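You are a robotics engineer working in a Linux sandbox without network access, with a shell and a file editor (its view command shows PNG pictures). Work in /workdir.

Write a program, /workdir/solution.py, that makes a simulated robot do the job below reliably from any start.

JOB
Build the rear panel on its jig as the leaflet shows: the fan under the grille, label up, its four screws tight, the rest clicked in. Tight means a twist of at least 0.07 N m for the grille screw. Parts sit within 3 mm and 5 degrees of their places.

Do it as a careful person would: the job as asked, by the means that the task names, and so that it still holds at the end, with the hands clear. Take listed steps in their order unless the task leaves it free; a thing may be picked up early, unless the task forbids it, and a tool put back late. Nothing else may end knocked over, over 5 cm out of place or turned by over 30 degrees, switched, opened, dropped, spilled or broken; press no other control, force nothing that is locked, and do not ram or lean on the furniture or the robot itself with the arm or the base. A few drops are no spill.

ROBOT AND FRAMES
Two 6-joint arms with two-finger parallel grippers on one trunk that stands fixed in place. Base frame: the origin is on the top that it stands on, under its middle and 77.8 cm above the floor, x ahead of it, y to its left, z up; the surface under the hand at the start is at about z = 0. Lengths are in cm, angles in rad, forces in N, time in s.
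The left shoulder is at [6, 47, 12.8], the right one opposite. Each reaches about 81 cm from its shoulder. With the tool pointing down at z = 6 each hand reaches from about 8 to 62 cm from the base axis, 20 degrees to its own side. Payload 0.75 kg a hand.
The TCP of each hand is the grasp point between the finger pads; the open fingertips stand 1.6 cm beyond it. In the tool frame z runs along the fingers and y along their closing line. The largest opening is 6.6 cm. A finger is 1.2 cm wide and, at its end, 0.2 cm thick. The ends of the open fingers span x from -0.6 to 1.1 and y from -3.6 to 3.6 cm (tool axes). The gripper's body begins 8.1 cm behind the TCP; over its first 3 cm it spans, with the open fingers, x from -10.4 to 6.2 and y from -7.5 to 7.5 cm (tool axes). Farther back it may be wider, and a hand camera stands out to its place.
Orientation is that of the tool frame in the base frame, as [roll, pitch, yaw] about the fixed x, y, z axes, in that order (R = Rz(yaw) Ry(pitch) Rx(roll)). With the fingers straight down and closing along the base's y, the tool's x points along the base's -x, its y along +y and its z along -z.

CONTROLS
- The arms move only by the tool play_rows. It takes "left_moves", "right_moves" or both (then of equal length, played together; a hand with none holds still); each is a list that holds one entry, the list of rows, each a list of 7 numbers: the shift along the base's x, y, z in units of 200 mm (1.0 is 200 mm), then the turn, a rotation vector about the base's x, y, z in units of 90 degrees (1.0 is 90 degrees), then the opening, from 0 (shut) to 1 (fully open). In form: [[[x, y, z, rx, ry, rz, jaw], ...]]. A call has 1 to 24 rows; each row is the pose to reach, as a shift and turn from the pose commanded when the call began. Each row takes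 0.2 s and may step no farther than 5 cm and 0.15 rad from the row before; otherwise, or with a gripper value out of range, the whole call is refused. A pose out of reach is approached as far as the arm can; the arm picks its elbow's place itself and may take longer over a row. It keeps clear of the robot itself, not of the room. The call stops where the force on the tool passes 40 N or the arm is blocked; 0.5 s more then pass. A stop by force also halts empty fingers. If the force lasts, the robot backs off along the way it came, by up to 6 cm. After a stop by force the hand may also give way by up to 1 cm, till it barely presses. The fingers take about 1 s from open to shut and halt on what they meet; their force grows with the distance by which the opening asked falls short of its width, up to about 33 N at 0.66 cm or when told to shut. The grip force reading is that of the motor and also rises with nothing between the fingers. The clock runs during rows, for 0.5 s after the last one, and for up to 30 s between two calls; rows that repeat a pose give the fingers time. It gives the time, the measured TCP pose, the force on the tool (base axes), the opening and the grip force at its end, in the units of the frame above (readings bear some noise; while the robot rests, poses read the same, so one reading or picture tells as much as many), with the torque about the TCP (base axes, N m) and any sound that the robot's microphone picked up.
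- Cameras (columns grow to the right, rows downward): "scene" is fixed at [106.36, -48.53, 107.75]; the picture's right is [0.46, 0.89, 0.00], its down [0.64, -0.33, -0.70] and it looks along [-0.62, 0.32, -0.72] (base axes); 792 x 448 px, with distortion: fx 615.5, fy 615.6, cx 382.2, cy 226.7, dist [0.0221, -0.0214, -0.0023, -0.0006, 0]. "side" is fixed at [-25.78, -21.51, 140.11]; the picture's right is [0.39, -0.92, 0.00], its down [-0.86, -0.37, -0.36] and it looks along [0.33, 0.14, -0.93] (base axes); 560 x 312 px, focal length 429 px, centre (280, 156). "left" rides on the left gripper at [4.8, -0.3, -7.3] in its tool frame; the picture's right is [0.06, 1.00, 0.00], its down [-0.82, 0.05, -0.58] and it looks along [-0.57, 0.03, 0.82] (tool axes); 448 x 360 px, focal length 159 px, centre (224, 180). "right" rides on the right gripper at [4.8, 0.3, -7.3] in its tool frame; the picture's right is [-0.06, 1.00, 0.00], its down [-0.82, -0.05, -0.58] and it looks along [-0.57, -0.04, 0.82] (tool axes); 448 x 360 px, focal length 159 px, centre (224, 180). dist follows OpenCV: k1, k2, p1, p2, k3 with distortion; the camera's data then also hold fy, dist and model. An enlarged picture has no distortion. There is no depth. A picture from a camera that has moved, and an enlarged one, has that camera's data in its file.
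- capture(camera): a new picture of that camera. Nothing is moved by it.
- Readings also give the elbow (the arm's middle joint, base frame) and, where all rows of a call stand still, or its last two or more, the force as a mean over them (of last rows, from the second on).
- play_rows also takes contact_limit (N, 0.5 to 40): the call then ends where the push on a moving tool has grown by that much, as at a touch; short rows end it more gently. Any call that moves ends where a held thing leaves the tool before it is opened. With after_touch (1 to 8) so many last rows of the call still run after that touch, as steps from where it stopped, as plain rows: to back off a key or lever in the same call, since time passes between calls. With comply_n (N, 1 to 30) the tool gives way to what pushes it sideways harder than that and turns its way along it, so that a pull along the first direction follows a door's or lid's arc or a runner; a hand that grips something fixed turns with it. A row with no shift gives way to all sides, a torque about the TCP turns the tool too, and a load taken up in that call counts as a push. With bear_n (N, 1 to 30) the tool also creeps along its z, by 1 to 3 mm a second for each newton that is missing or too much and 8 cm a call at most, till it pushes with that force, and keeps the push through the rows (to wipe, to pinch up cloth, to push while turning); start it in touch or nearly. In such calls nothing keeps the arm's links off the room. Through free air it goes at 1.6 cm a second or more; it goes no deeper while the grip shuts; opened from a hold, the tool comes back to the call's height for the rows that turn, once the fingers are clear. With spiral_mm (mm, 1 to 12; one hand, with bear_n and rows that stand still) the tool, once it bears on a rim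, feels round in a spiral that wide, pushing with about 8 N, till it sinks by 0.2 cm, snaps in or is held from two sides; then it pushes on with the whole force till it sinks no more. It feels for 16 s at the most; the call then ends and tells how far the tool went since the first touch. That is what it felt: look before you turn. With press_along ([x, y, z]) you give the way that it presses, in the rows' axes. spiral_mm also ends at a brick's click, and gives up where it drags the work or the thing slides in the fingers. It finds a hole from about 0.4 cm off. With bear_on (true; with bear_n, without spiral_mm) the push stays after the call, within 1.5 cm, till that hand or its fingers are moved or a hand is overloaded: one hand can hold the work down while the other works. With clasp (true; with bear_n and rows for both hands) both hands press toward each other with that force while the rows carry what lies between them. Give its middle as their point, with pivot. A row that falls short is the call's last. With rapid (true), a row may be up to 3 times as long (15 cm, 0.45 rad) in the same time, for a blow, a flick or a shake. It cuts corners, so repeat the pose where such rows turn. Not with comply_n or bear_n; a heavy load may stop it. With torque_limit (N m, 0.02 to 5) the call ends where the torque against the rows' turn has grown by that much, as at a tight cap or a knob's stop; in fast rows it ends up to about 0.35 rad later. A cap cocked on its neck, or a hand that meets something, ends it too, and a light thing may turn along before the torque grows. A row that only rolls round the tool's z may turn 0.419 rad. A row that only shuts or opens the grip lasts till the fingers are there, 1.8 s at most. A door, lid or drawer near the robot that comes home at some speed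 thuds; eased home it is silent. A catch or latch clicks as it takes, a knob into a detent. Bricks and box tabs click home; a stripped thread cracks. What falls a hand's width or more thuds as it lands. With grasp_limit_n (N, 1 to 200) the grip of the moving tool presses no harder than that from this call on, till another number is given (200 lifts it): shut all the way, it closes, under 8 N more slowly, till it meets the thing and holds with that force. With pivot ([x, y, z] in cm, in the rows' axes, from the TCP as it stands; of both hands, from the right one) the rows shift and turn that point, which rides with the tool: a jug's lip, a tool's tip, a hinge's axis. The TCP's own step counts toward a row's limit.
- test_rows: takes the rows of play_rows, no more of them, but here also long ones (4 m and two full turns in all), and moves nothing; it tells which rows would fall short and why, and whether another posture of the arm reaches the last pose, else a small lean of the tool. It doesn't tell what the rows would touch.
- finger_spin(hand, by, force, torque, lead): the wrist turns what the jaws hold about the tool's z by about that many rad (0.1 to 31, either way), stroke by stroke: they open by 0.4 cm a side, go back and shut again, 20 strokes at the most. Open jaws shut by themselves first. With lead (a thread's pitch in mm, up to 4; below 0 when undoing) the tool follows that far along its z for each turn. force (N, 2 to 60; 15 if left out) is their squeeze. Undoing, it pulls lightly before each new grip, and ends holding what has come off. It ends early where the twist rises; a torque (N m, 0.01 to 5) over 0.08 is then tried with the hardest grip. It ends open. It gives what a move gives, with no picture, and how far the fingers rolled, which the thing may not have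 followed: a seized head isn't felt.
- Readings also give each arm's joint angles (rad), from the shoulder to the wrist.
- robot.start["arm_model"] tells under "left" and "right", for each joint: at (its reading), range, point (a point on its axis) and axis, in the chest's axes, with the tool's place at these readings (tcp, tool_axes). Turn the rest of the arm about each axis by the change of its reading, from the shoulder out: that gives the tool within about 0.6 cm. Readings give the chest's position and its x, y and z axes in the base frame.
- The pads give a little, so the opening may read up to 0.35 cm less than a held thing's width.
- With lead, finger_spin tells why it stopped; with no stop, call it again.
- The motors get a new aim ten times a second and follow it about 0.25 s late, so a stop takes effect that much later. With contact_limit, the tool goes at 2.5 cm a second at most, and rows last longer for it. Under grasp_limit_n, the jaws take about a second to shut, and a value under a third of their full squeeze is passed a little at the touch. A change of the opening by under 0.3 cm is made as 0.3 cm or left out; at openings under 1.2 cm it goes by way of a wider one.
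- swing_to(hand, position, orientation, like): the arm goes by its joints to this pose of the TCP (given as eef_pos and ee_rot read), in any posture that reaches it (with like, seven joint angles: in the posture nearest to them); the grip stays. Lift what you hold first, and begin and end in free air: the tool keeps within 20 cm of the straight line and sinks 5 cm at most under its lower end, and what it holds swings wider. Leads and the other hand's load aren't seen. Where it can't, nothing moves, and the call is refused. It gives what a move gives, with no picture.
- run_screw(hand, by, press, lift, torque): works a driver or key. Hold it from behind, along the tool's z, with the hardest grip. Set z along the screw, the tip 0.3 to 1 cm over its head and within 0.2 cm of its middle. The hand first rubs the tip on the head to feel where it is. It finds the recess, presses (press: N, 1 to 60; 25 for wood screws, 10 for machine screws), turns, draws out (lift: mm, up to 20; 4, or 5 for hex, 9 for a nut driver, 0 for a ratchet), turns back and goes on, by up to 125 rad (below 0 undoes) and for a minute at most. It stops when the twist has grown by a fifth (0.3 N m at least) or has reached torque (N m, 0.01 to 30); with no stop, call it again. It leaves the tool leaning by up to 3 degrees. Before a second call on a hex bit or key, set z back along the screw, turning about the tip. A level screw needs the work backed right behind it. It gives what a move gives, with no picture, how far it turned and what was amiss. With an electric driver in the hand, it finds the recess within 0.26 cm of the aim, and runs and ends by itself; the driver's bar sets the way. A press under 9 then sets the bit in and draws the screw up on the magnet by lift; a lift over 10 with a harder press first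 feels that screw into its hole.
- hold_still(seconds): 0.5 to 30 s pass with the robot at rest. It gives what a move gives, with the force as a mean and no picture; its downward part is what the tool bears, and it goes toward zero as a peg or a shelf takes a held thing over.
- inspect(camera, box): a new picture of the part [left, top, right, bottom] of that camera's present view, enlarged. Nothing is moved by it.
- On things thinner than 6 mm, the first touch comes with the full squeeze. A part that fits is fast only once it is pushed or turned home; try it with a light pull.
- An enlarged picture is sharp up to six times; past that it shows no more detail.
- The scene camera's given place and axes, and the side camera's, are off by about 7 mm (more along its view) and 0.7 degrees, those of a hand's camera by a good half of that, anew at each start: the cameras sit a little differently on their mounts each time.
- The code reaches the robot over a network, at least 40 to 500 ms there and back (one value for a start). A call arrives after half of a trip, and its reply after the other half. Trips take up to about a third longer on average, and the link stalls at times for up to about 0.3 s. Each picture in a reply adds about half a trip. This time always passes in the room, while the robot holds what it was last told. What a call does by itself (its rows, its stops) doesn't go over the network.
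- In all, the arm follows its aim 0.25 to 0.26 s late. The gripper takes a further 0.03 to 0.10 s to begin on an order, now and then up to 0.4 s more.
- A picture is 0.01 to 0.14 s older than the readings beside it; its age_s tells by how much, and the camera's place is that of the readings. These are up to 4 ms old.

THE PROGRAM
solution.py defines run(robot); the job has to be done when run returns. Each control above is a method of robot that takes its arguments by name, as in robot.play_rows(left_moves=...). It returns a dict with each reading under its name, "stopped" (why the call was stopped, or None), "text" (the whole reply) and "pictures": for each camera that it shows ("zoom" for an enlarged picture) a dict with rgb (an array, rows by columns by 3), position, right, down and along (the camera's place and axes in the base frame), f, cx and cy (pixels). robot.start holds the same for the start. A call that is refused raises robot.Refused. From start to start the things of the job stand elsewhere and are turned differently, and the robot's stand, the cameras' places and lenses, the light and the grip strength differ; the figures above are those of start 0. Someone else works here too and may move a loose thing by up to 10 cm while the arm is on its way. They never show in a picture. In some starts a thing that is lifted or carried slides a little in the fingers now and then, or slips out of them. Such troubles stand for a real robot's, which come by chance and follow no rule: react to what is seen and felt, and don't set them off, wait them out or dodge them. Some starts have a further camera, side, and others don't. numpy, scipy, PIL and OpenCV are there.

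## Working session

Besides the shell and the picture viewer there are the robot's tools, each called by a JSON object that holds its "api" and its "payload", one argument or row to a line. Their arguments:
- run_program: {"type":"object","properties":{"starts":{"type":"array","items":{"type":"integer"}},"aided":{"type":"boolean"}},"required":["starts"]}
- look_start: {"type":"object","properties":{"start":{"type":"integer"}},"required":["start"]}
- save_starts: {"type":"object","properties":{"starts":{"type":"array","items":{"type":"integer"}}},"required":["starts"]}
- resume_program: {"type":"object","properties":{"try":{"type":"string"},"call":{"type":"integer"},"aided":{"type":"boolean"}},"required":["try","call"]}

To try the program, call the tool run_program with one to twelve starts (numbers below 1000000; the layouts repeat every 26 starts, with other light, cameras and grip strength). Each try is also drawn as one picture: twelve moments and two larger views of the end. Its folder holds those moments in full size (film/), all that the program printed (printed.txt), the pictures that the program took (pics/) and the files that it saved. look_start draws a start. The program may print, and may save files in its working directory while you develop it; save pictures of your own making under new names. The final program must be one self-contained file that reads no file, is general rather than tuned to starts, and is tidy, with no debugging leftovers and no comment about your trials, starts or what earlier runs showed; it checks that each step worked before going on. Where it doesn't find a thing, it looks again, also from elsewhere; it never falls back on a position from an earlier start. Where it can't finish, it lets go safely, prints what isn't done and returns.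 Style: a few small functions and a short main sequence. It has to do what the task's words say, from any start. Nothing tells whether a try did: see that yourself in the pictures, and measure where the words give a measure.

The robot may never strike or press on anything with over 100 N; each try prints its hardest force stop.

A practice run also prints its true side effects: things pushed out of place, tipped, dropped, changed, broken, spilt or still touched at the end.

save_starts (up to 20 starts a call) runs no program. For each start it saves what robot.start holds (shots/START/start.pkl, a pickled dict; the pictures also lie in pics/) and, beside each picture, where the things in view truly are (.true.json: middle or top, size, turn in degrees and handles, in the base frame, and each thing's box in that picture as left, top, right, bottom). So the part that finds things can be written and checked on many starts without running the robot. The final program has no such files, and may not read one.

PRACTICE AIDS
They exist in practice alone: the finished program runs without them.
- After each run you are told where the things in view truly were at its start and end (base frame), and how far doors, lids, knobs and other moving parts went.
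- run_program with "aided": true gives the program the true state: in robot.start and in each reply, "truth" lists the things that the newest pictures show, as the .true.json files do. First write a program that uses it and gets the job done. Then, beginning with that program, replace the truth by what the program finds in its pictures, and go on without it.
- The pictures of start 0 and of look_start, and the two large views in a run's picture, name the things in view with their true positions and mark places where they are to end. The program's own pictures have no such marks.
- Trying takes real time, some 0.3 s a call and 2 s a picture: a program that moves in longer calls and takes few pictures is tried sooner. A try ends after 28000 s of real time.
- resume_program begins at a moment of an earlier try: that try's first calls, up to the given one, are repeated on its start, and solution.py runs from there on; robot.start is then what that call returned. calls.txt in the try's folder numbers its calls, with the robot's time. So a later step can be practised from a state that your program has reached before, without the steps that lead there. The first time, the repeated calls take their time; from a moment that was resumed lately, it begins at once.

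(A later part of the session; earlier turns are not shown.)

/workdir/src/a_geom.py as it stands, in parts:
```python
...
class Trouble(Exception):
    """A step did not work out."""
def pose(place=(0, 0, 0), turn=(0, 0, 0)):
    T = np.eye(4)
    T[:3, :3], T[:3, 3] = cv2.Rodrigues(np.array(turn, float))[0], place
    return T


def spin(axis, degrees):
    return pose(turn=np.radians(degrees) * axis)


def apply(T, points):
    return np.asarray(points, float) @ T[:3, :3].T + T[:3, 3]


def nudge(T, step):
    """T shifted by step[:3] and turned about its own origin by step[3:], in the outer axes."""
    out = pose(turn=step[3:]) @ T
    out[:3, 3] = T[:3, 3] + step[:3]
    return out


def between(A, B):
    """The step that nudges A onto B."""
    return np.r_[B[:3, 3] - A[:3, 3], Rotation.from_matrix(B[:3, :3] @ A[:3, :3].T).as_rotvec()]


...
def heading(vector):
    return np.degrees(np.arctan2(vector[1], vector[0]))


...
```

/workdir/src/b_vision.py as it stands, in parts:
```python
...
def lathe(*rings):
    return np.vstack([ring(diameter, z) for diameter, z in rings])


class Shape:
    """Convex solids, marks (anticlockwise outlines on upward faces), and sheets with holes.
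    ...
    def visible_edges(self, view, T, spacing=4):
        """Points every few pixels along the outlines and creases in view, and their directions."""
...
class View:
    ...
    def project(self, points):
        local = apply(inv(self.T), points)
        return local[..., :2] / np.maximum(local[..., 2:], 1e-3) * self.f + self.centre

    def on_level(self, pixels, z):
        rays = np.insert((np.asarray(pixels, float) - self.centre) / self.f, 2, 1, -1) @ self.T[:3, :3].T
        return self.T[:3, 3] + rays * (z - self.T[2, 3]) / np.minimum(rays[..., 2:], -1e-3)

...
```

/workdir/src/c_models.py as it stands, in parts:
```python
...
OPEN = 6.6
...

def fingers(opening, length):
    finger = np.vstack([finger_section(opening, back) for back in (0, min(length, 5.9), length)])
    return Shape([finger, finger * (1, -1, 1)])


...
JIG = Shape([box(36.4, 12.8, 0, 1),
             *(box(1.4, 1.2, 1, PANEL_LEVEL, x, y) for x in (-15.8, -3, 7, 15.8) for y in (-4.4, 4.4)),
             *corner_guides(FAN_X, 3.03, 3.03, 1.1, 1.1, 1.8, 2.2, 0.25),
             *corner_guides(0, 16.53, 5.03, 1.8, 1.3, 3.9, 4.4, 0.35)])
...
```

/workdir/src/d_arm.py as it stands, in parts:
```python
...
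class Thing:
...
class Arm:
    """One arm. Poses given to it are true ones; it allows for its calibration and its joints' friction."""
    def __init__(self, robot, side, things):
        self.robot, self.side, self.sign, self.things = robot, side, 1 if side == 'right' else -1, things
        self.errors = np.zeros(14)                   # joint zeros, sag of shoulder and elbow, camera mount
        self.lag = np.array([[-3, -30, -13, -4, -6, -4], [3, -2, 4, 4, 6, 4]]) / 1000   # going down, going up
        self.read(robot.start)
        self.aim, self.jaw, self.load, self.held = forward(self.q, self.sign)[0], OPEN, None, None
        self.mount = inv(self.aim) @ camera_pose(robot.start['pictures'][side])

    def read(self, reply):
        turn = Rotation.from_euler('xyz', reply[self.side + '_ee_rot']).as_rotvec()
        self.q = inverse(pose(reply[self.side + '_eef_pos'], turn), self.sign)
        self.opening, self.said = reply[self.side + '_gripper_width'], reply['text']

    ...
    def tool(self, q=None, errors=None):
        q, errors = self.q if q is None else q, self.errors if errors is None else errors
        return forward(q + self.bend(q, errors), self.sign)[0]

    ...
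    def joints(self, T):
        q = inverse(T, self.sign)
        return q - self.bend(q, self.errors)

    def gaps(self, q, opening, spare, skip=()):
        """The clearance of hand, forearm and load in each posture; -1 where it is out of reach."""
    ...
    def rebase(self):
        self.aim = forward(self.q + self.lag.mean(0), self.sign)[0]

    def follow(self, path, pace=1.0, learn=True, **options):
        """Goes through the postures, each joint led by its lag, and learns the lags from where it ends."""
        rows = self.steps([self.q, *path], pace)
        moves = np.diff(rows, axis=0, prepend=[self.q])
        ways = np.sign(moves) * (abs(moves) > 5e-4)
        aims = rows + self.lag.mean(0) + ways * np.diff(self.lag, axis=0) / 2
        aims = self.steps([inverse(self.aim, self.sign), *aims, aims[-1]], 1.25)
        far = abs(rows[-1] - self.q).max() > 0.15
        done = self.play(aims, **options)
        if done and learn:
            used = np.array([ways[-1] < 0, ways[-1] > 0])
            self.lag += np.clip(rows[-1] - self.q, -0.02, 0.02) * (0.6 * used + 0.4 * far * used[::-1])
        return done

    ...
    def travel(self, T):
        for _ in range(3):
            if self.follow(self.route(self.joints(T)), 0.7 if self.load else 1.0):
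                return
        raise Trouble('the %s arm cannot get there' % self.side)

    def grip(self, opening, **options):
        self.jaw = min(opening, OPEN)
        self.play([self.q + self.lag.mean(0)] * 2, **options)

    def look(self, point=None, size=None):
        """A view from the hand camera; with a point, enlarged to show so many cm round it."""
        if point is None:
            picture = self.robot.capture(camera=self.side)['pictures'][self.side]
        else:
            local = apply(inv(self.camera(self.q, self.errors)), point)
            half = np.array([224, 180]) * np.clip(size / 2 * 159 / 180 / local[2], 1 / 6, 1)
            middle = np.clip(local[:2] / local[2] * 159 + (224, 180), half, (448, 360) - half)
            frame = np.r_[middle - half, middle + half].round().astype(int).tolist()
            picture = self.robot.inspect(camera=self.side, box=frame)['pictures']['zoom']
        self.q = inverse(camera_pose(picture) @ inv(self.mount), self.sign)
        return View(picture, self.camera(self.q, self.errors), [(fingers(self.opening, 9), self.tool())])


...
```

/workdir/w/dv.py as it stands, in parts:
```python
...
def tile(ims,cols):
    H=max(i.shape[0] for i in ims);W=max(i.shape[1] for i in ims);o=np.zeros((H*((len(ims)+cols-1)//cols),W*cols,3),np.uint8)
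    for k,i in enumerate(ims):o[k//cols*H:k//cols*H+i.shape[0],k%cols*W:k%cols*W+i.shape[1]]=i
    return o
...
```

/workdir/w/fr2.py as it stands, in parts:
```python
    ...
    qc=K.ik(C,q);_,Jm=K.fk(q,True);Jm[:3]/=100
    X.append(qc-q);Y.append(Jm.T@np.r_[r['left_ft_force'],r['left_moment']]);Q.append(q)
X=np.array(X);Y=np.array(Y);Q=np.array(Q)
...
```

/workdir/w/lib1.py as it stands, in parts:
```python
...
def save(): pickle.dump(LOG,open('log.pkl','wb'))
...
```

```bash
cd /workdir && cat >> src/d_arm.py <<'EOF'


def sight(point, bearing, slant, distance):
    """The tool pose from which the camera sees a point just clear of the fingertips.

    The line of sight has that bearing and slants so many degrees from the vertical.
    """
    line = pose(point) @ spin(Z, bearing) @ spin(Y, -slant) @ pose(distance * Z)
    return line @ spin(Y, 15) @ DOWN @ pose((-4.8, 0, 7.3))


def view_from(arm, poses, point, size=None, costs=0):
    """Looks at a point from the handiest of these poses; None if none is free."""
    q = arm.joints(np.array(poses))
    costs = np.where(arm.gaps(q, OPEN, 0.5) > 1.5, costs + 0.3 * abs(q - arm.q).max(1), np.inf)
    for best in np.argsort(costs)[:3]:
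        try:
            if np.isfinite(costs[best]):
                arm.travel(poses[best])
                return arm.look(point if size else None, size)
        except Trouble:
            continue
    return None


def park(arm):
    arm.jaw = arm.jaw if arm.load else OPEN
    arm.travel(pose((28, -47 * arm.sign, 28)) @ DOWN)
EOF
cat > src/e_calib.py <<'EOF'


# ---------------------------------------------------------------- calibration on the jig

ERROR_SPREAD = np.r_[[0.04] * 6, 0.008, 0.008, [0.3] * 3, [0.008] * 3]
LOOSE = np.array([3, 3, 3, 0.1, 0.1, 0.1])


def level(T, z):
    """T laid flat at height z."""
    return pose((*T[:2, 3], z)) @ spin(Z, heading(T[:3, 0]))


def all_pixels(view):
    return np.moveaxis(np.indices(view.rgb.shape[:2])[::-1], 0, -1)


def largest_patch(mask):
    _, labels, stats, _ = cv2.connectedComponentsWithStats(mask.astype(np.uint8))
    return labels == 1 + np.argmax(np.r_[stats[1:, cv2.CC_STAT_AREA], 0])


def rectangle_poses(points):
    """Both poses that lay the x axis along a cloud of points on the bench."""
    middle, (length, width), angle = cv2.minAreaRect(points[:, :2].astype(np.float32))
    return [pose((*middle, 0)) @ spin(Z, angle + 90 * (length < width) + flip) for flip in (0, 180)]


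def jig_guesses(view):
    red, green, blue = np.moveaxis(view.smooth, -1, 0)
    ground = view.on_level(all_pixels(view), 1)
    mask = (blue - red > 0.42 * blue) & (blue > green + 8) & (abs(ground[..., :2] - (24, 0)) < (18, 36)).all(-1)
    plate = largest_patch(cv2.erode(mask.astype(np.uint8), np.ones((3, 3))))
    poses = rectangle_poses(ground[plate]) if plate.sum() > 500 else []
    return [T @ pose(shift * X) for T in poses for shift in (-2.5, 0, 2.5)]


def note(arm, view, fit, blur, of_jig):
    """One sighting of the jig or the fingers, with the matrix that weighs its misfit."""
    spread = inv(fit.weight + 1e-6 * np.eye(6)) + np.diag(blur * np.repeat([1, 0.05], 3)) ** 2
    return arm, arm.q, view.T, fit.T, np.linalg.cholesky(inv(spread)).T, of_jig


def solve_errors(arms, jig, notes):
    """The arms' errors and the jig's pose that explain all sightings best."""
    flat = level(jig.T, 0)

    def misfit(x):
        errors, T = dict(zip(arms, x[3:].reshape(2, -1))), nudge(flat, np.r_[x[:2], 0, 0, 0, x[2]])
        rows = [weigh @ between(seen, camera @ inv(arm.camera(q, errors[arm])) @ (T if of_jig else arm.tool(q, errors[arm])))
                for arm, q, camera, seen, weigh, of_jig in notes]
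        return np.r_[np.concatenate(rows), x[3:] / np.tile(ERROR_SPREAD, 2)]

    x = least_squares(misfit, np.r_[0, 0, 0, arms[0].errors, arms[1].errors], loss='soft_l1', f_scale=2, x_scale='jac').x
    jig.T, arms[0].errors, arms[1].errors = nudge(flat, np.r_[x[:2], 0, 0, 0, x[2]]), x[3:17], x[17:]


def calibrate(arms, things):
    """Finds the jig, and from views of it where hands and cameras truly are."""
    jig, notes = Thing(JIG, None), []
    for arm in arms:
        side, count = -arm.sign, 0
        for along, bearing, slant, distance in (
                (10, 0, 15, 31), (8, -30, 20, 26), (6, -75, 25, 23), (8, -120, 25, 22), (10, -165, 30, 20),
                (2, -80, 55, 24), (8, -95, 5, 17), (10, -30, 0, 18), (10, 35, 35, 20), (4, -45, 45, 19)):
            point = (jig.T[:3, 3] if count else 23 * X) + (0, side * along, 1)
            nearby = list(product((0, 4, 8), (0, 15, -15, 30, -30)))
            view = view_from(arm, [sight(point + side * shift * Y, side * bearing + turn, slant, distance)
                                   for shift, turn in nearby], point, costs=norm(np.divide(nearby, (4, 15)), axis=1))
            guesses = [] if view is None else [jig.T] if count else jig_guesses(view)
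            fits = [Fit([view], JIG, guess, LOOSE, (14, 10, 7, 5, 4, 3, 2)) for guess in guesses]
            fit = max(fits, key=lambda fit: fit.share, default=None)
            if fit is None or fit.share < 0.55:
                continue
            notes.append(note(arm, view, fit, 0.02, True))
            jig.T, count = fit.T if jig.T is None else jig.T, count + 1
            solve_errors(arms, jig, notes)
        if count < 5:
            raise Trouble('the %s camera does not find the jig' % arm.side)
        notes += finger_notes(arm)
        solve_errors(arms, jig, notes)
        park(arm)
    things.append(jig)
    return jig


def finger_notes(arm):
    notes = []
    for opening in (2.5, OPEN):
        arm.grip(opening)
        view = arm.look(apply(arm.tool(), TIP - Z), opening + 1.5)
        view.blockers = [(Shape([box(30, 30, -6.5, -1.3)]), arm.tool())]
        fit = Fit([view], fingers(arm.opening, 3.5), arm.tool(), [0.2] * 3 + [0.01] * 3, (12, 8, 5, 3, 2))
        if fit.share > 0.4:
            notes.append(note(arm, view, fit, 0.03, False))
    return notes
EOF
cat > w/harness.py <<'EOF'


# ================================================================ DEV HARNESS (not in the final file)
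import pickle, time, os, traceback
from PIL import Image
np.set_printoptions(precision=2, suppress=True, linewidth=200)
DEV = dict(n=0, calls=0, log=open('dev.txt', 'w'), truth={}, views=[], t0=time.time())
def dlog(*a): print('[%d]' % DEV['calls'], *a, file=DEV['log'], flush=True)
def say(*a): print('[%d]' % DEV['calls'], *a); dlog(*a)
def extra(text): return ' | '.join(t for t in text.split('\n') if not t.startswith(('left_', 'right_', 'chest', 'time', 'pictures')) and 'joints allow' not in t)
class Spy:
    def __init__(s, robot): s.r = robot; s.start = robot.start; s.Refused = robot.Refused; s.take(robot.start)
    def take(s, r):
        if r.get('truth') is not None: DEV['truth'] = r['truth']
    def __getattr__(s, name):
        def call(**k):
            DEV['calls'] += 1
            r = getattr(s.r, name)(**k); s.take(r); DEV['last'] = r
            if name not in ('capture', 'inspect', 'test_rows'):
                side = k.get('hand') or ('left' if 'left_moves' in k else 'right')
                dlog(name, side, {a: (len(b[0]) if a.endswith('moves') else np.round(b, 2).tolist() if not isinstance(b, str) else b) for a, b in k.items()}, 't', r.get('time'), r[side + '_eef_pos'], 'F', r[side + '_ft_force'], 'w', r[side + '_gripper_width'], r[side + '_grasp_force'], r['stopped'] or '', extra(r['text']))
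            elif name == 'test_rows': dlog(name, extra(r['text']))
            return r
        return call
def draw(view, items, tag, k=1):
    im = cv2.resize((255 * (view.rgb / 255.) ** .75).astype(np.uint8), None, fx=k, fy=k)
    for (sh, T), col in zip(items, [(255, 0, 0), (255, 255, 0), (0, 255, 255)] * 20):
        P, _ = sh.visible_edges(view, T, 3); uv = ((view.project(apply(T, P)) + .5) * k).astype(int); im[uv[:, 1], uv[:, 0]] = col
    im = np.ascontiguousarray(im[::-1, ::-1]); cv2.putText(im, '%d %s' % (DEV['calls'], tag), (2, 12), 0, .45, (255, 255, 0), 1)
    os.makedirs('dbg', exist_ok=True); DEV['n'] += 1
    Image.fromarray(im).save('dbg/%04d_%03d_%s.jpg' % (DEV['calls'], DEV['n'] % 1000, tag.split()[0]), quality=92)
def shape_name(sh): return next((k.lower() for k, v in globals().items() if v is sh and k.isupper()), 'x')
_fit = Fit.__init__
def _fit2(s, views, shape, guess, *a, **k):
    _fit(s, views, shape, guess, *a, **k); d = between(guess, s.T); d[3:] *= 57.3
    dlog('fit', shape_name(shape), 'share %.2f' % s.share, 'moved', d, 'at', s.T[:3, 3])
    if views and DEV.get('draw', 1): draw(views[-1], [(shape, s.T)], '%s %.2f' % (shape_name(shape), s.share))
Fit.__init__ = _fit2
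_look = Arm.look
def _look2(s, *a, **k):
    v = _look(s, *a, **k)
    DEV['views'].append(dict(call=DEV['calls'], side=s.side, rgb=v.rgb, f=v.f, cx=v.centre[0] + .5, cy=v.centre[1] + .5, T=v.T, tool=s.tool(), w=s.opening, q=s.q, tag=DEV.get('tag'), truth=DEV['truth']))
    return v
Arm.look = _look2
def run(robot):
    try: experiment(Spy(robot))
    except Exception: print(traceback.format_exc()[-1200:])
    finally:
        pickle.dump(DEV['views'], open('views.pkl', 'wb')); print('real %.0f s, %d calls' % (time.time() - DEV['t0'], DEV['calls']))
EOF
cat > build.sh <<'EOF'
#!/bin/bash
# build.sh [experiment.py]: with an experiment adds the dev harness; without makes the final file
cd /workdir
if [ -n "$1" ]; then cat src/[a-z]_*.py w/harness.py $1 > solution.py; else cat src/[a-z]_*.py > solution.py; fi
python -m py_compile solution.py && wc -l solution.py
EOF
chmod +x build.sh; mkdir -p exp; cat > src/f_room.py <<'EOF'


# ---------------------------------------------------------------- the workstation

def robot_things():
    """The camera post and the arms' feet."""
    foot = Shape([lathe((21, 0), (21, 2)), lathe((12.5, 0), (12.5, 17)), box(16, 10, 0, 7, -11)])
    return [Thing(Shape([lathe((12.5, 0), (12.5, 6.5)), lathe((8, 0), (8, 130))]), pose()),
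            *(Thing(foot, pose((6, y, 0))) for y in (-47, 47))]


def unknown_things():
    """Where tall things may stand, till the cameras have seen them."""
    return [Thing(Shape([box(40, 90, 0, 28, 66, -5)]), pose()), Thing(Shape([box(14, 36, 0, 24, 35, -30)]), pose()),
            Thing(Shape([box(90, 140, 0, 5, 30, 0)]), pose())]


def wake(robot, things):
    """Both arms rise, draw back and park."""
    arms = [Arm(robot, side, things) for side in ('left', 'right')]
    for arm in arms:
        arm.follow([arm.q - (0, 0.35, 0, 0, 0, 0)])
    for arm in arms:
        park(arm)
        arm.resync()
    return arms
EOF
python - <<'EOF'
s=open('/workdir/src/d_arm.py').read()
s=s.replace("    def follow(",'''    def resync(self):
        """In free air: makes the robot's commanded pose the one that is reckoned with here."""
        orientation = Rotation.from_matrix(self.aim[:3, :3]).as_euler('xyz').tolist()
        try:
            self.read(self.robot.swing_to(hand=self.side, position=self.aim[:3, 3].tolist(), orientation=orientation))
        except self.robot.Refused:
            self.rebase()

    def follow(''')
open('/workdir/src/d_arm.py','w').write(s)
EOF
cat > exp/e1.py <<'EOF'
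def experiment(robot):
    unknown = unknown_things(); things = robot_things() + unknown
    arms = wake(robot, things)
    DEV['tag'] = 'cal'
    jig = calibrate(arms, things)
    say('jig', jig.T[:3, 3], heading(jig.T[:3, 0]))
    for a in arms: say(a.side, np.degrees(a.errors[:8]), a.errors[8:11], np.degrees(a.errors[11:]), (a.lag * 1000).round().tolist())
    pickle.dump(([a.errors for a in arms], [a.mount for a in arms], [a.lag for a in arms], jig.T), open('cal.pkl', 'wb'))
    DEV['tag'] = 'survey'
    for arm, spots in zip(arms, (((24, 54), (46, 54), (52, 32), (28, 34), (5, 28), (10, 12), (28, 12), (44, 12)), ((20, -44), (44, -44), (44, -12), (24, -24), (4, -28), (8, -10), (26, -6)))):
        for p in spots:
            opts = list(product(range(0, 360, 30), (0, 15, 30, 45)))
            v = view_from(arm, [sight((*p, 0), b, s, 32) for b, s in opts], None, costs=np.array(opts)[:, 1] / 10)
            if v is None: say('no view', p)
        park(arm)
EOF
./build.sh exp/e1.py
```

```text
725 solution.py
```

{"api": "run_program", "payload": {
  "starts": [0],
  "aided": true
}}

```text
start 0: the program ran to its end; ended at 75 s after 39 calls; force stops 0; side effects: none; picture: runs/012_start0/film.png
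truly, at the start (base frame, cm): exhaust fan middle [15.1, -4.4, 1.3], turned -85.0 degrees; rear panel middle [40.4, 1.8, 0.8], turned -90.0 degrees; grille screw middle [32.8, -8.6, 0.7], turned 41.0 degrees; grille screw middle [26.7, -5.8, 1.4], turned -34.0 degrees; grille screw middle [36.3, -19.0, 0.4], turned 0.0 degrees; power inlet middle [33.5, 45.3, 1.3], turned 176.0 degrees; snap-in rocker middle [25.5, 34.8, 0.8], turned -49.0 degrees; port blank middle [33.0, 25.5, 0.9], turned -155.0 degrees; grommet middle [22.8, -46.9, 0.7], turned 113.0 degrees; grommet middle [14.6, -30.0, 0.7], turned 161.0 degrees; slot blank middle [49.0, 23.5, 0.9], turned -67.0 degrees; slot blank middle [40.6, 37.5, 0.9], turned 177.0 degrees; slot blank middle [21.9, 27.4, 0.9], turned -115.0 degrees; slot blank middle [17.6, 15.4, 0.9], turned -177.0 degrees; cross screwdriver middle [34.5, -28.6, 10.1], turned -90.0 degrees; rear panel leaflet middle [59.3, -2.6, 13.3], turned -89.0 degrees
truly, at the end (base frame, cm): exhaust fan middle [15.1, -4.4, 1.3], turned -85.0 degrees; rear panel middle [40.4, 1.8, 0.8], turned -90.0 degrees; grille screw middle [32.8, -8.6, 0.7], turned 41.0 degrees; grille screw middle [26.7, -5.8, 1.4], turned -34.0 degrees; grille screw middle [36.3, -19.0, 0.4], turned 0.0 degrees; grille screw middle [8.8, -14.6, 0.4], turned -157.0 degrees; power inlet middle [33.5, 45.3, 1.3], turned 176.0 degrees; snap-in rocker middle [25.5, 34.8, 0.8], turned -49.0 degrees; port blank middle [33.0, 25.5, 0.9], turned -155.0 degrees; grommet middle [22.8, -46.9, 0.7], turned 113.0 degrees; grommet middle [14.6, -30.0, 0.7], turned 161.0 degrees; slot blank middle [49.0, 23.5, 0.9], turned -67.0 degrees; slot blank middle [40.6, 37.5, 0.9], turned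 177.0 degrees; slot blank middle [21.9, 27.4, 0.9], turned -115.0 degrees; slot blank middle [17.6, 15.4, 0.9], turned -177.0 degrees; exhaust fan rotor middle [15.1, -4.4, 1.2], turned to 0.0 degrees (shut 0.0, open 360.0)
truly, parts that move: way bar (green end pushed in: it drives in; red: o slides from -5 (shut) to 5 (open) mm: 5 at the start, 5 to 5 on the way, 5 at the end; exhaust fan rotor turns from 0 (shut) to 360 (open) degrees: 0 at the start, 0 to 0 on the way, 0 at the end
Traceback (most recent call last):
  File "solution.py", line 707, in run
    try: experiment(Spy(robot))
         ~~~~~~~~~~^^^^^^^^^^^^
  File "solution.py", line 715, in experiment
    jig = calibrate(arms, things)
  File "solution.py", line 618, in calibrate
    raise Trouble('the %s camera does not find the jig' % arm.side)
<run_path>.Trouble: the right camera does not find the jig

real 24 s, 39 calls
```

```bash
cd /workdir/runs/012_start0; cut -c1-190 dev.txt | grep -v '^\[9\] fit' | tail -32
```

```text
[13] play_rows left {'left_moves': 9} t 25.8 [27.66, 9.53, 14.85] F [-4.7, 6.1, -1.6] w 6.59 0.0  
[14] fit jig share 0.82 moved [ 0.12 -0.02  0.05  0.15  0.54  0.  ] at [26.63 -1.48  0.05]
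[15] play_rows left {'left_moves': 9} t 29.1 [29.38, 9.45, 12.84] F [-6.3, 7.0, -2.5] w 6.59 0.0  
[16] fit jig share 0.77 moved [ 0.07 -0.05  0.08 -0.12  0.13  0.02] at [26.62 -1.74  0.08]
[17] play_rows left {'left_moves': 17} t 33.9 [23.91, 11.38, 12.27] F [5.1, -5.3, -0.4] w 6.59 0.0  
[18] fit jig share 0.86 moved [0.03 0.2  0.02 0.17 0.2  0.09] at [26.72 -1.71  0.02]
[19] play_rows left {'left_moves': 11} t 37.7 [25.9, 4.74, 10.04] F [-3.9, 8.9, -0.9] w 6.59 0.1  
[20] fit jig share 0.82 moved [-0.01 -0.01 -0.05  0.1   0.01  0.01] at [26.6  -1.82 -0.05]
[21] play_rows left {'left_moves': 12} t 41.6 [28.37, 7.12, 10.97] F [-6.4, 6.9, -1.9] w 6.59 0.2  
[22] fit jig share 0.80 moved [-0.02 -0.01  0.01 -0.06  0.16 -0.06] at [26.59 -1.8   0.01]
[23] play_rows left {'left_moves': 14} t 45.9 [22.55, 6.35, 11.77] F [2.4, -9.2, 0.1] w 6.59 0.1  
[24] fit jig share 0.78 moved [-0.02 -0.    0.01 -0.09  0.06 -0.02] at [26.61 -1.82  0.01]
[25] play_rows left {'left_moves': 14} t 50.4 [22.5, 6.84, 10.27] F [0.6, -9.1, -0.9] w 6.59 0.0  
[26] fit jig share 0.81 moved [ 0.02 -0.01  0.04 -0.11  0.05  0.09] at [26.64 -1.81  0.04]
[27] play_rows left {'left_moves': 2} t 52.8 [22.46, 6.96, 10.27] F [0.1, 1.0, -3.3] w 2.55 0.1  
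[28] fit x share 0.00 moved [0. 0. 0. 0. 0. 0.] at [22.55  6.32 10.5 ]
[29] play_rows left {'left_moves': 2} t 54.6 [22.49, 6.93, 10.31] F [1.5, -2.2, -1.9] w 6.54 0.0  
[30] fit x share 0.00 moved [0. 0. 0. 0. 0. 0.] at [22.58  6.3  10.55]
[31] play_rows left {'left_moves': 18} t 59.6 [26.93, 46.68, 28.48] F [0.9, -0.6, -3.8] w 6.54 0.0  
[32] play_rows right {'right_moves': 17} t 63.9 [19.36, -10.03, 23.46] F [2.5, 4.9, 3.0] w 6.59 0.0  
[33] fit jig share 0.36 moved [  0.35  -0.21   3.07  -0.53 -13.99   0.89] at [26.49 -6.66  3.07]
[33] fit jig share 0.62 moved [ 0.42  0.19 -0.52 -0.85  0.15 -0.18] at [26.5  -3.76 -0.52]
[33] fit jig share 0.32 moved [  0.03  -0.29   3.49  -3.89 -17.36  -1.04] at [26.05 -1.74  3.49]
[33] fit jig share 0.52 moved [  0.19  -1.9    2.46   3.78 -10.37   0.38] at [26.21 -3.35  2.46]
[33] fit jig share 0.80 moved [ 0.34  0.29 -0.41 -1.6   0.83 -0.41] at [26.41 -3.66 -0.41]
[33] fit jig share 0.55 moved [ -0.1    1.28   3.6   -7.18 -10.    -0.67] at [26.03 -5.17  3.6 ]
[34] play_rows right {'right_moves': 3} t 66.5 [22.8, -10.59, 18.0] F [0.8, 0.9, 4.5] w 6.59 0.1  
[35] fit jig share 0.87 moved [ 0.1   0.01 -0.02  0.21 -0.13 -0.07] at [26.93 -1.72 -0.02]
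[36] play_rows right {'right_moves': 16} t 71.4 [19.85, -13.58, 11.8] F [-0.6, 0.6, 4.4] w 6.59 0.0  
[37] fit jig share 0.87 moved [ 0.11  0.55  0.54  0.25 -0.15 -0.43] at [27.05 -1.14  0.54]
[38] play_rows right {'right_moves': 7} t 74.6 [21.16, -8.22, 10.59] F [-0.2, -7.8, -1.4] w 6.59 0.2  
[39] fit jig share 0.86 moved [-0.07 -0.08 -0.02 -0.    0.3   0.03] at [26.53 -1.92 -0.02]
```

```bash
cd /workdir && python - <<'EOF'
s=open('src/e_calib.py').read()
a=s.index("def calibrate(");b=s.index("def finger_notes")
s=s[:a]+'''def sight_jig(view, jig):
    """The jig in this view: near where it is expected, else wherever it is blue."""
    best = None
    for guess in ([] if jig.T is None else [jig.T]) + jig_guesses(view):
        fit = Fit([view], JIG, guess, LOOSE, (14, 10, 7, 5, 4, 3, 2))
        best = fit if fit.share > (best.share if best else 0.66) else best
        if best and guess is jig.T:
            break
    return best


def varied_views(arm, jig, count):
    """Free poses that look at the jig, as unlike each other as may be, in a short round."""
    poses = np.array([sight(jig.T[:3, 3] + (0, along, 1), bearing, slant, distance) for along, bearing, slant, distance
                      in product((-9, -3, 3, 9), range(0, 360, 15), (5, 25, 45), (18, 24))])
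    poses = poses[arm.gaps(arm.joints(poses), OPEN, 0.5) > 2]
    q, chosen, tour = arm.joints(poses) * (3, 3, 2, 2, 2, 1), [0], [arm.q * (3, 3, 2, 2, 2, 1)]
    while len(chosen) < min(count, len(q)):
        chosen.append(norm(q[:, None] - q[chosen], axis=2).min(1).argmax())
    while chosen and len(q):
        nearest = chosen.pop(norm(q[chosen] - tour[-1], axis=1).argmin())
        tour.append(q[nearest])
        yield poses[nearest]


def calibrate(arms, things):
    """Finds the jig, and from views of it where hands and cameras truly are."""
    jig, notes = Thing(JIG, None), []

    def take(arm, poses):
        view = view_from(arm, poses)
        fit = view and sight_jig(view, jig)
        if fit:
            notes.append(note(arm, view, fit, 0.02, True))
            jig.T = fit.T if jig.T is None else jig.T
            solve_errors(arms, jig, notes)
        return bool(fit)

    for arm in arms:
        starts = [sight((x, -y * arm.sign, 1), 0, 15, 31) for x, y in ((23, 10), (20, 4), (27, 14), (17, 14))]
        if not any(take(arm, [T]) for T in starts) or sum(take(arm, [T]) for T in varied_views(arm, jig, 10)) < 5:
            raise Trouble('the %s camera does not find the jig' % arm.side)
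        notes += finger_notes(arm)
        solve_errors(arms, jig, notes)
        park(arm)
    things.append(jig)
    return jig


'''+s[b:]
s=s.replace("[(Shape([box(30, 30, -6.5, -1.3)]), arm.tool())]","[(fingers(arm.opening, 3.3, 5.9), arm.tool())]").replace("fingers(arm.opening, 3.5)","fingers(arm.opening, 0, 3.5)")
open('src/e_calib.py','w').write(s)
s=open('src/c_models.py').read()
s=s.replace("def fingers(opening, length):","def fingers(opening, *backs):").replace("for back in (0, min(length, 5.9), length)","for back in backs")
open('src/c_models.py','w').write(s)
s=open('src/d_arm.py').read()
s=s.replace("fingers(self.opening, 9)","fingers(self.opening, 0, 5.9, 9)").replace("def view_from(arm, poses, point, size=None, costs=0):","def view_from(arm, poses, point=None, size=None, costs=0):").replace("arm.look(point if size else None, size)","arm.look(point, size)")
open('src/d_arm.py','w').write(s)
EOF
./build.sh exp/e1.py
```

```text
745 solution.py
```

{"api": "run_program", "payload": {
  "starts": [0],
  "aided": true
}}

```text
start 0: the program ran to its end; ended at 260 s after 103 calls; force stops 0; side effects: none; picture: runs/013_start0/film.png
truly, at the start (base frame, cm): exhaust fan middle [15.1, -4.4, 1.3], turned -85.0 degrees; rear panel middle [40.4, 1.8, 0.8], turned -90.0 degrees; grille screw middle [32.8, -8.6, 0.7], turned 41.0 degrees; grille screw middle [26.7, -5.8, 1.4], turned -34.0 degrees; grille screw middle [36.3, -19.0, 0.4], turned 0.0 degrees; power inlet middle [33.5, 45.3, 1.3], turned 176.0 degrees; snap-in rocker middle [25.5, 34.8, 0.8], turned -49.0 degrees; port blank middle [33.0, 25.5, 0.9], turned -155.0 degrees; grommet middle [22.8, -46.9, 0.7], turned 113.0 degrees; grommet middle [14.6, -30.0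, 0.7], turned 161.0 degrees; slot blank middle [49.0, 23.5, 0.9], turned -67.0 degrees; slot blank middle [40.6, 37.5, 0.9], turned 177.0 degrees; slot blank middle [21.9, 27.4, 0.9], turned -115.0 degrees; slot blank middle [17.6, 15.4, 0.9], turned -177.0 degrees; cross screwdriver middle [34.5, -28.6, 10.1], turned -90.0 degrees; rear panel leaflet middle [59.3, -2.6, 13.3], turned -89.0 degrees
truly, at the end (base frame, cm): exhaust fan middle [15.1, -4.4, 1.3], turned -85.0 degrees; rear panel middle [40.4, 1.8, 0.8], turned -90.0 degrees; grille screw middle [32.8, -8.6, 0.7], turned 41.0 degrees; grille screw middle [26.7, -5.8, 1.4], turned -34.0 degrees; grille screw middle [36.3, -19.0, 0.4], turned 0.0 degrees; power inlet middle [33.5, 45.3, 1.3], turned 176.0 degrees; snap-in rocker middle [25.5, 34.8, 0.8], turned -49.0 degrees; port blank middle [33.0, 25.5, 0.9], turned -155.0 degrees; grommet middle [22.8, -46.9, 0.7], turned 113.0 degrees; grommet middle [14.6, -30.0, 0.7], turned 161.0 degrees; slot blank middle [49.0, 23.5, 0.9], turned -67.0 degrees; slot blank middle [40.6, 37.5, 0.9], turned 177.0 degrees; slot blank middle [21.9, 27.4, 0.9], turned -115.0 degrees; slot blank middle [17.6, 15.4, 0.9], turned -177.0 degrees; electric cross screwdriver middle [34.4, -37.3, 15.9], turned -90.0 degrees; way bar (green end pushed in: it drives in; red: o middle [33.9, -37.3, 10.8], slid to 0.5 (shut -0.5, open 0.5)
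truly, parts that move: way bar (green end pushed in: it drives in; red: o slides from -5 (shut) to 5 (open) mm: 5 at the start, 5 to 5 on the way, 5 at the end; exhaust fan rotor turns from 0 (shut) to 360 (open) degrees: 0 at the start, 0 to 0 on the way, 0 at the end
[64] jig [26.5  -1.86  0.  ] -89.89104634201522
[64] left [ 0.14  0.09  0.05 -0.87 -2.23 -1.91 -0.11  0.32] [-0.32  0.01  0.28] [ 0.28 -0.08  0.06] [[-2.0, -24.0, -13.0, -0.0, -5.0, -4.0], [2.0, -4.0, 5.0, 7.0, 6.0, 4.0]]
[64] right [ 0.48  0.41 -0.29 -0.93 -1.96  0.82 -0.04 -0.  ] [ 0.6   0.39 -0.32] [-0.23  0.47  0.43] [[0.0, -36.0, -3.0, -2.0, -7.0, 1.0], [4.0, -15.0, 6.0, 4.0, 4.0, 7.0]]
real 75 s, 103 calls
```

```bash
cd /workdir && ls && wc -l src/*.py w/*.py exp/*.py && cat build.sh
```

```text
__pycache__
build.sh
exp
pics
runs
shots
solution.py
src
start0
w
  101 src/a_geom.py
  168 src/b_vision.py
   57 src/c_models.py
  213 src/d_arm.py
  116 src/e_calib.py
   26 src/f_room.py
   31 w/ba1.py
   18 w/ba2.py
   53 w/cal1.py
   37 w/dv.py
   22 w/fing.py
   37 w/fing2.py
    7 w/fing3.py
  149 w/fit0.py
   12 w/fr1.py
   28 w/fr2.py
   49 w/harness.py
   19 w/kin1.py
   91 w/lib0.py
   50 w/lib1.py
   24 w/models0.py
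   14 w/mont.py
   30 w/parts1.py
   13 w/sum.py
    7 w/t1.py
    9 w/t2.py
    6 w/v1.py
    7 w/v2.py
   36 w/vis0.py
   15 exp/e1.py
 1445 total
#!/bin/bash
# build.sh [experiment.py]: with an experiment adds the dev harness; without makes the final file
cd /workdir
if [ -n "$1" ]; then cat src/[a-z]_*.py w/harness.py $1 > solution.py; else cat src/[a-z]_*.py > solution.py; fi
python -m py_compile solution.py && wc -l solution.py
```

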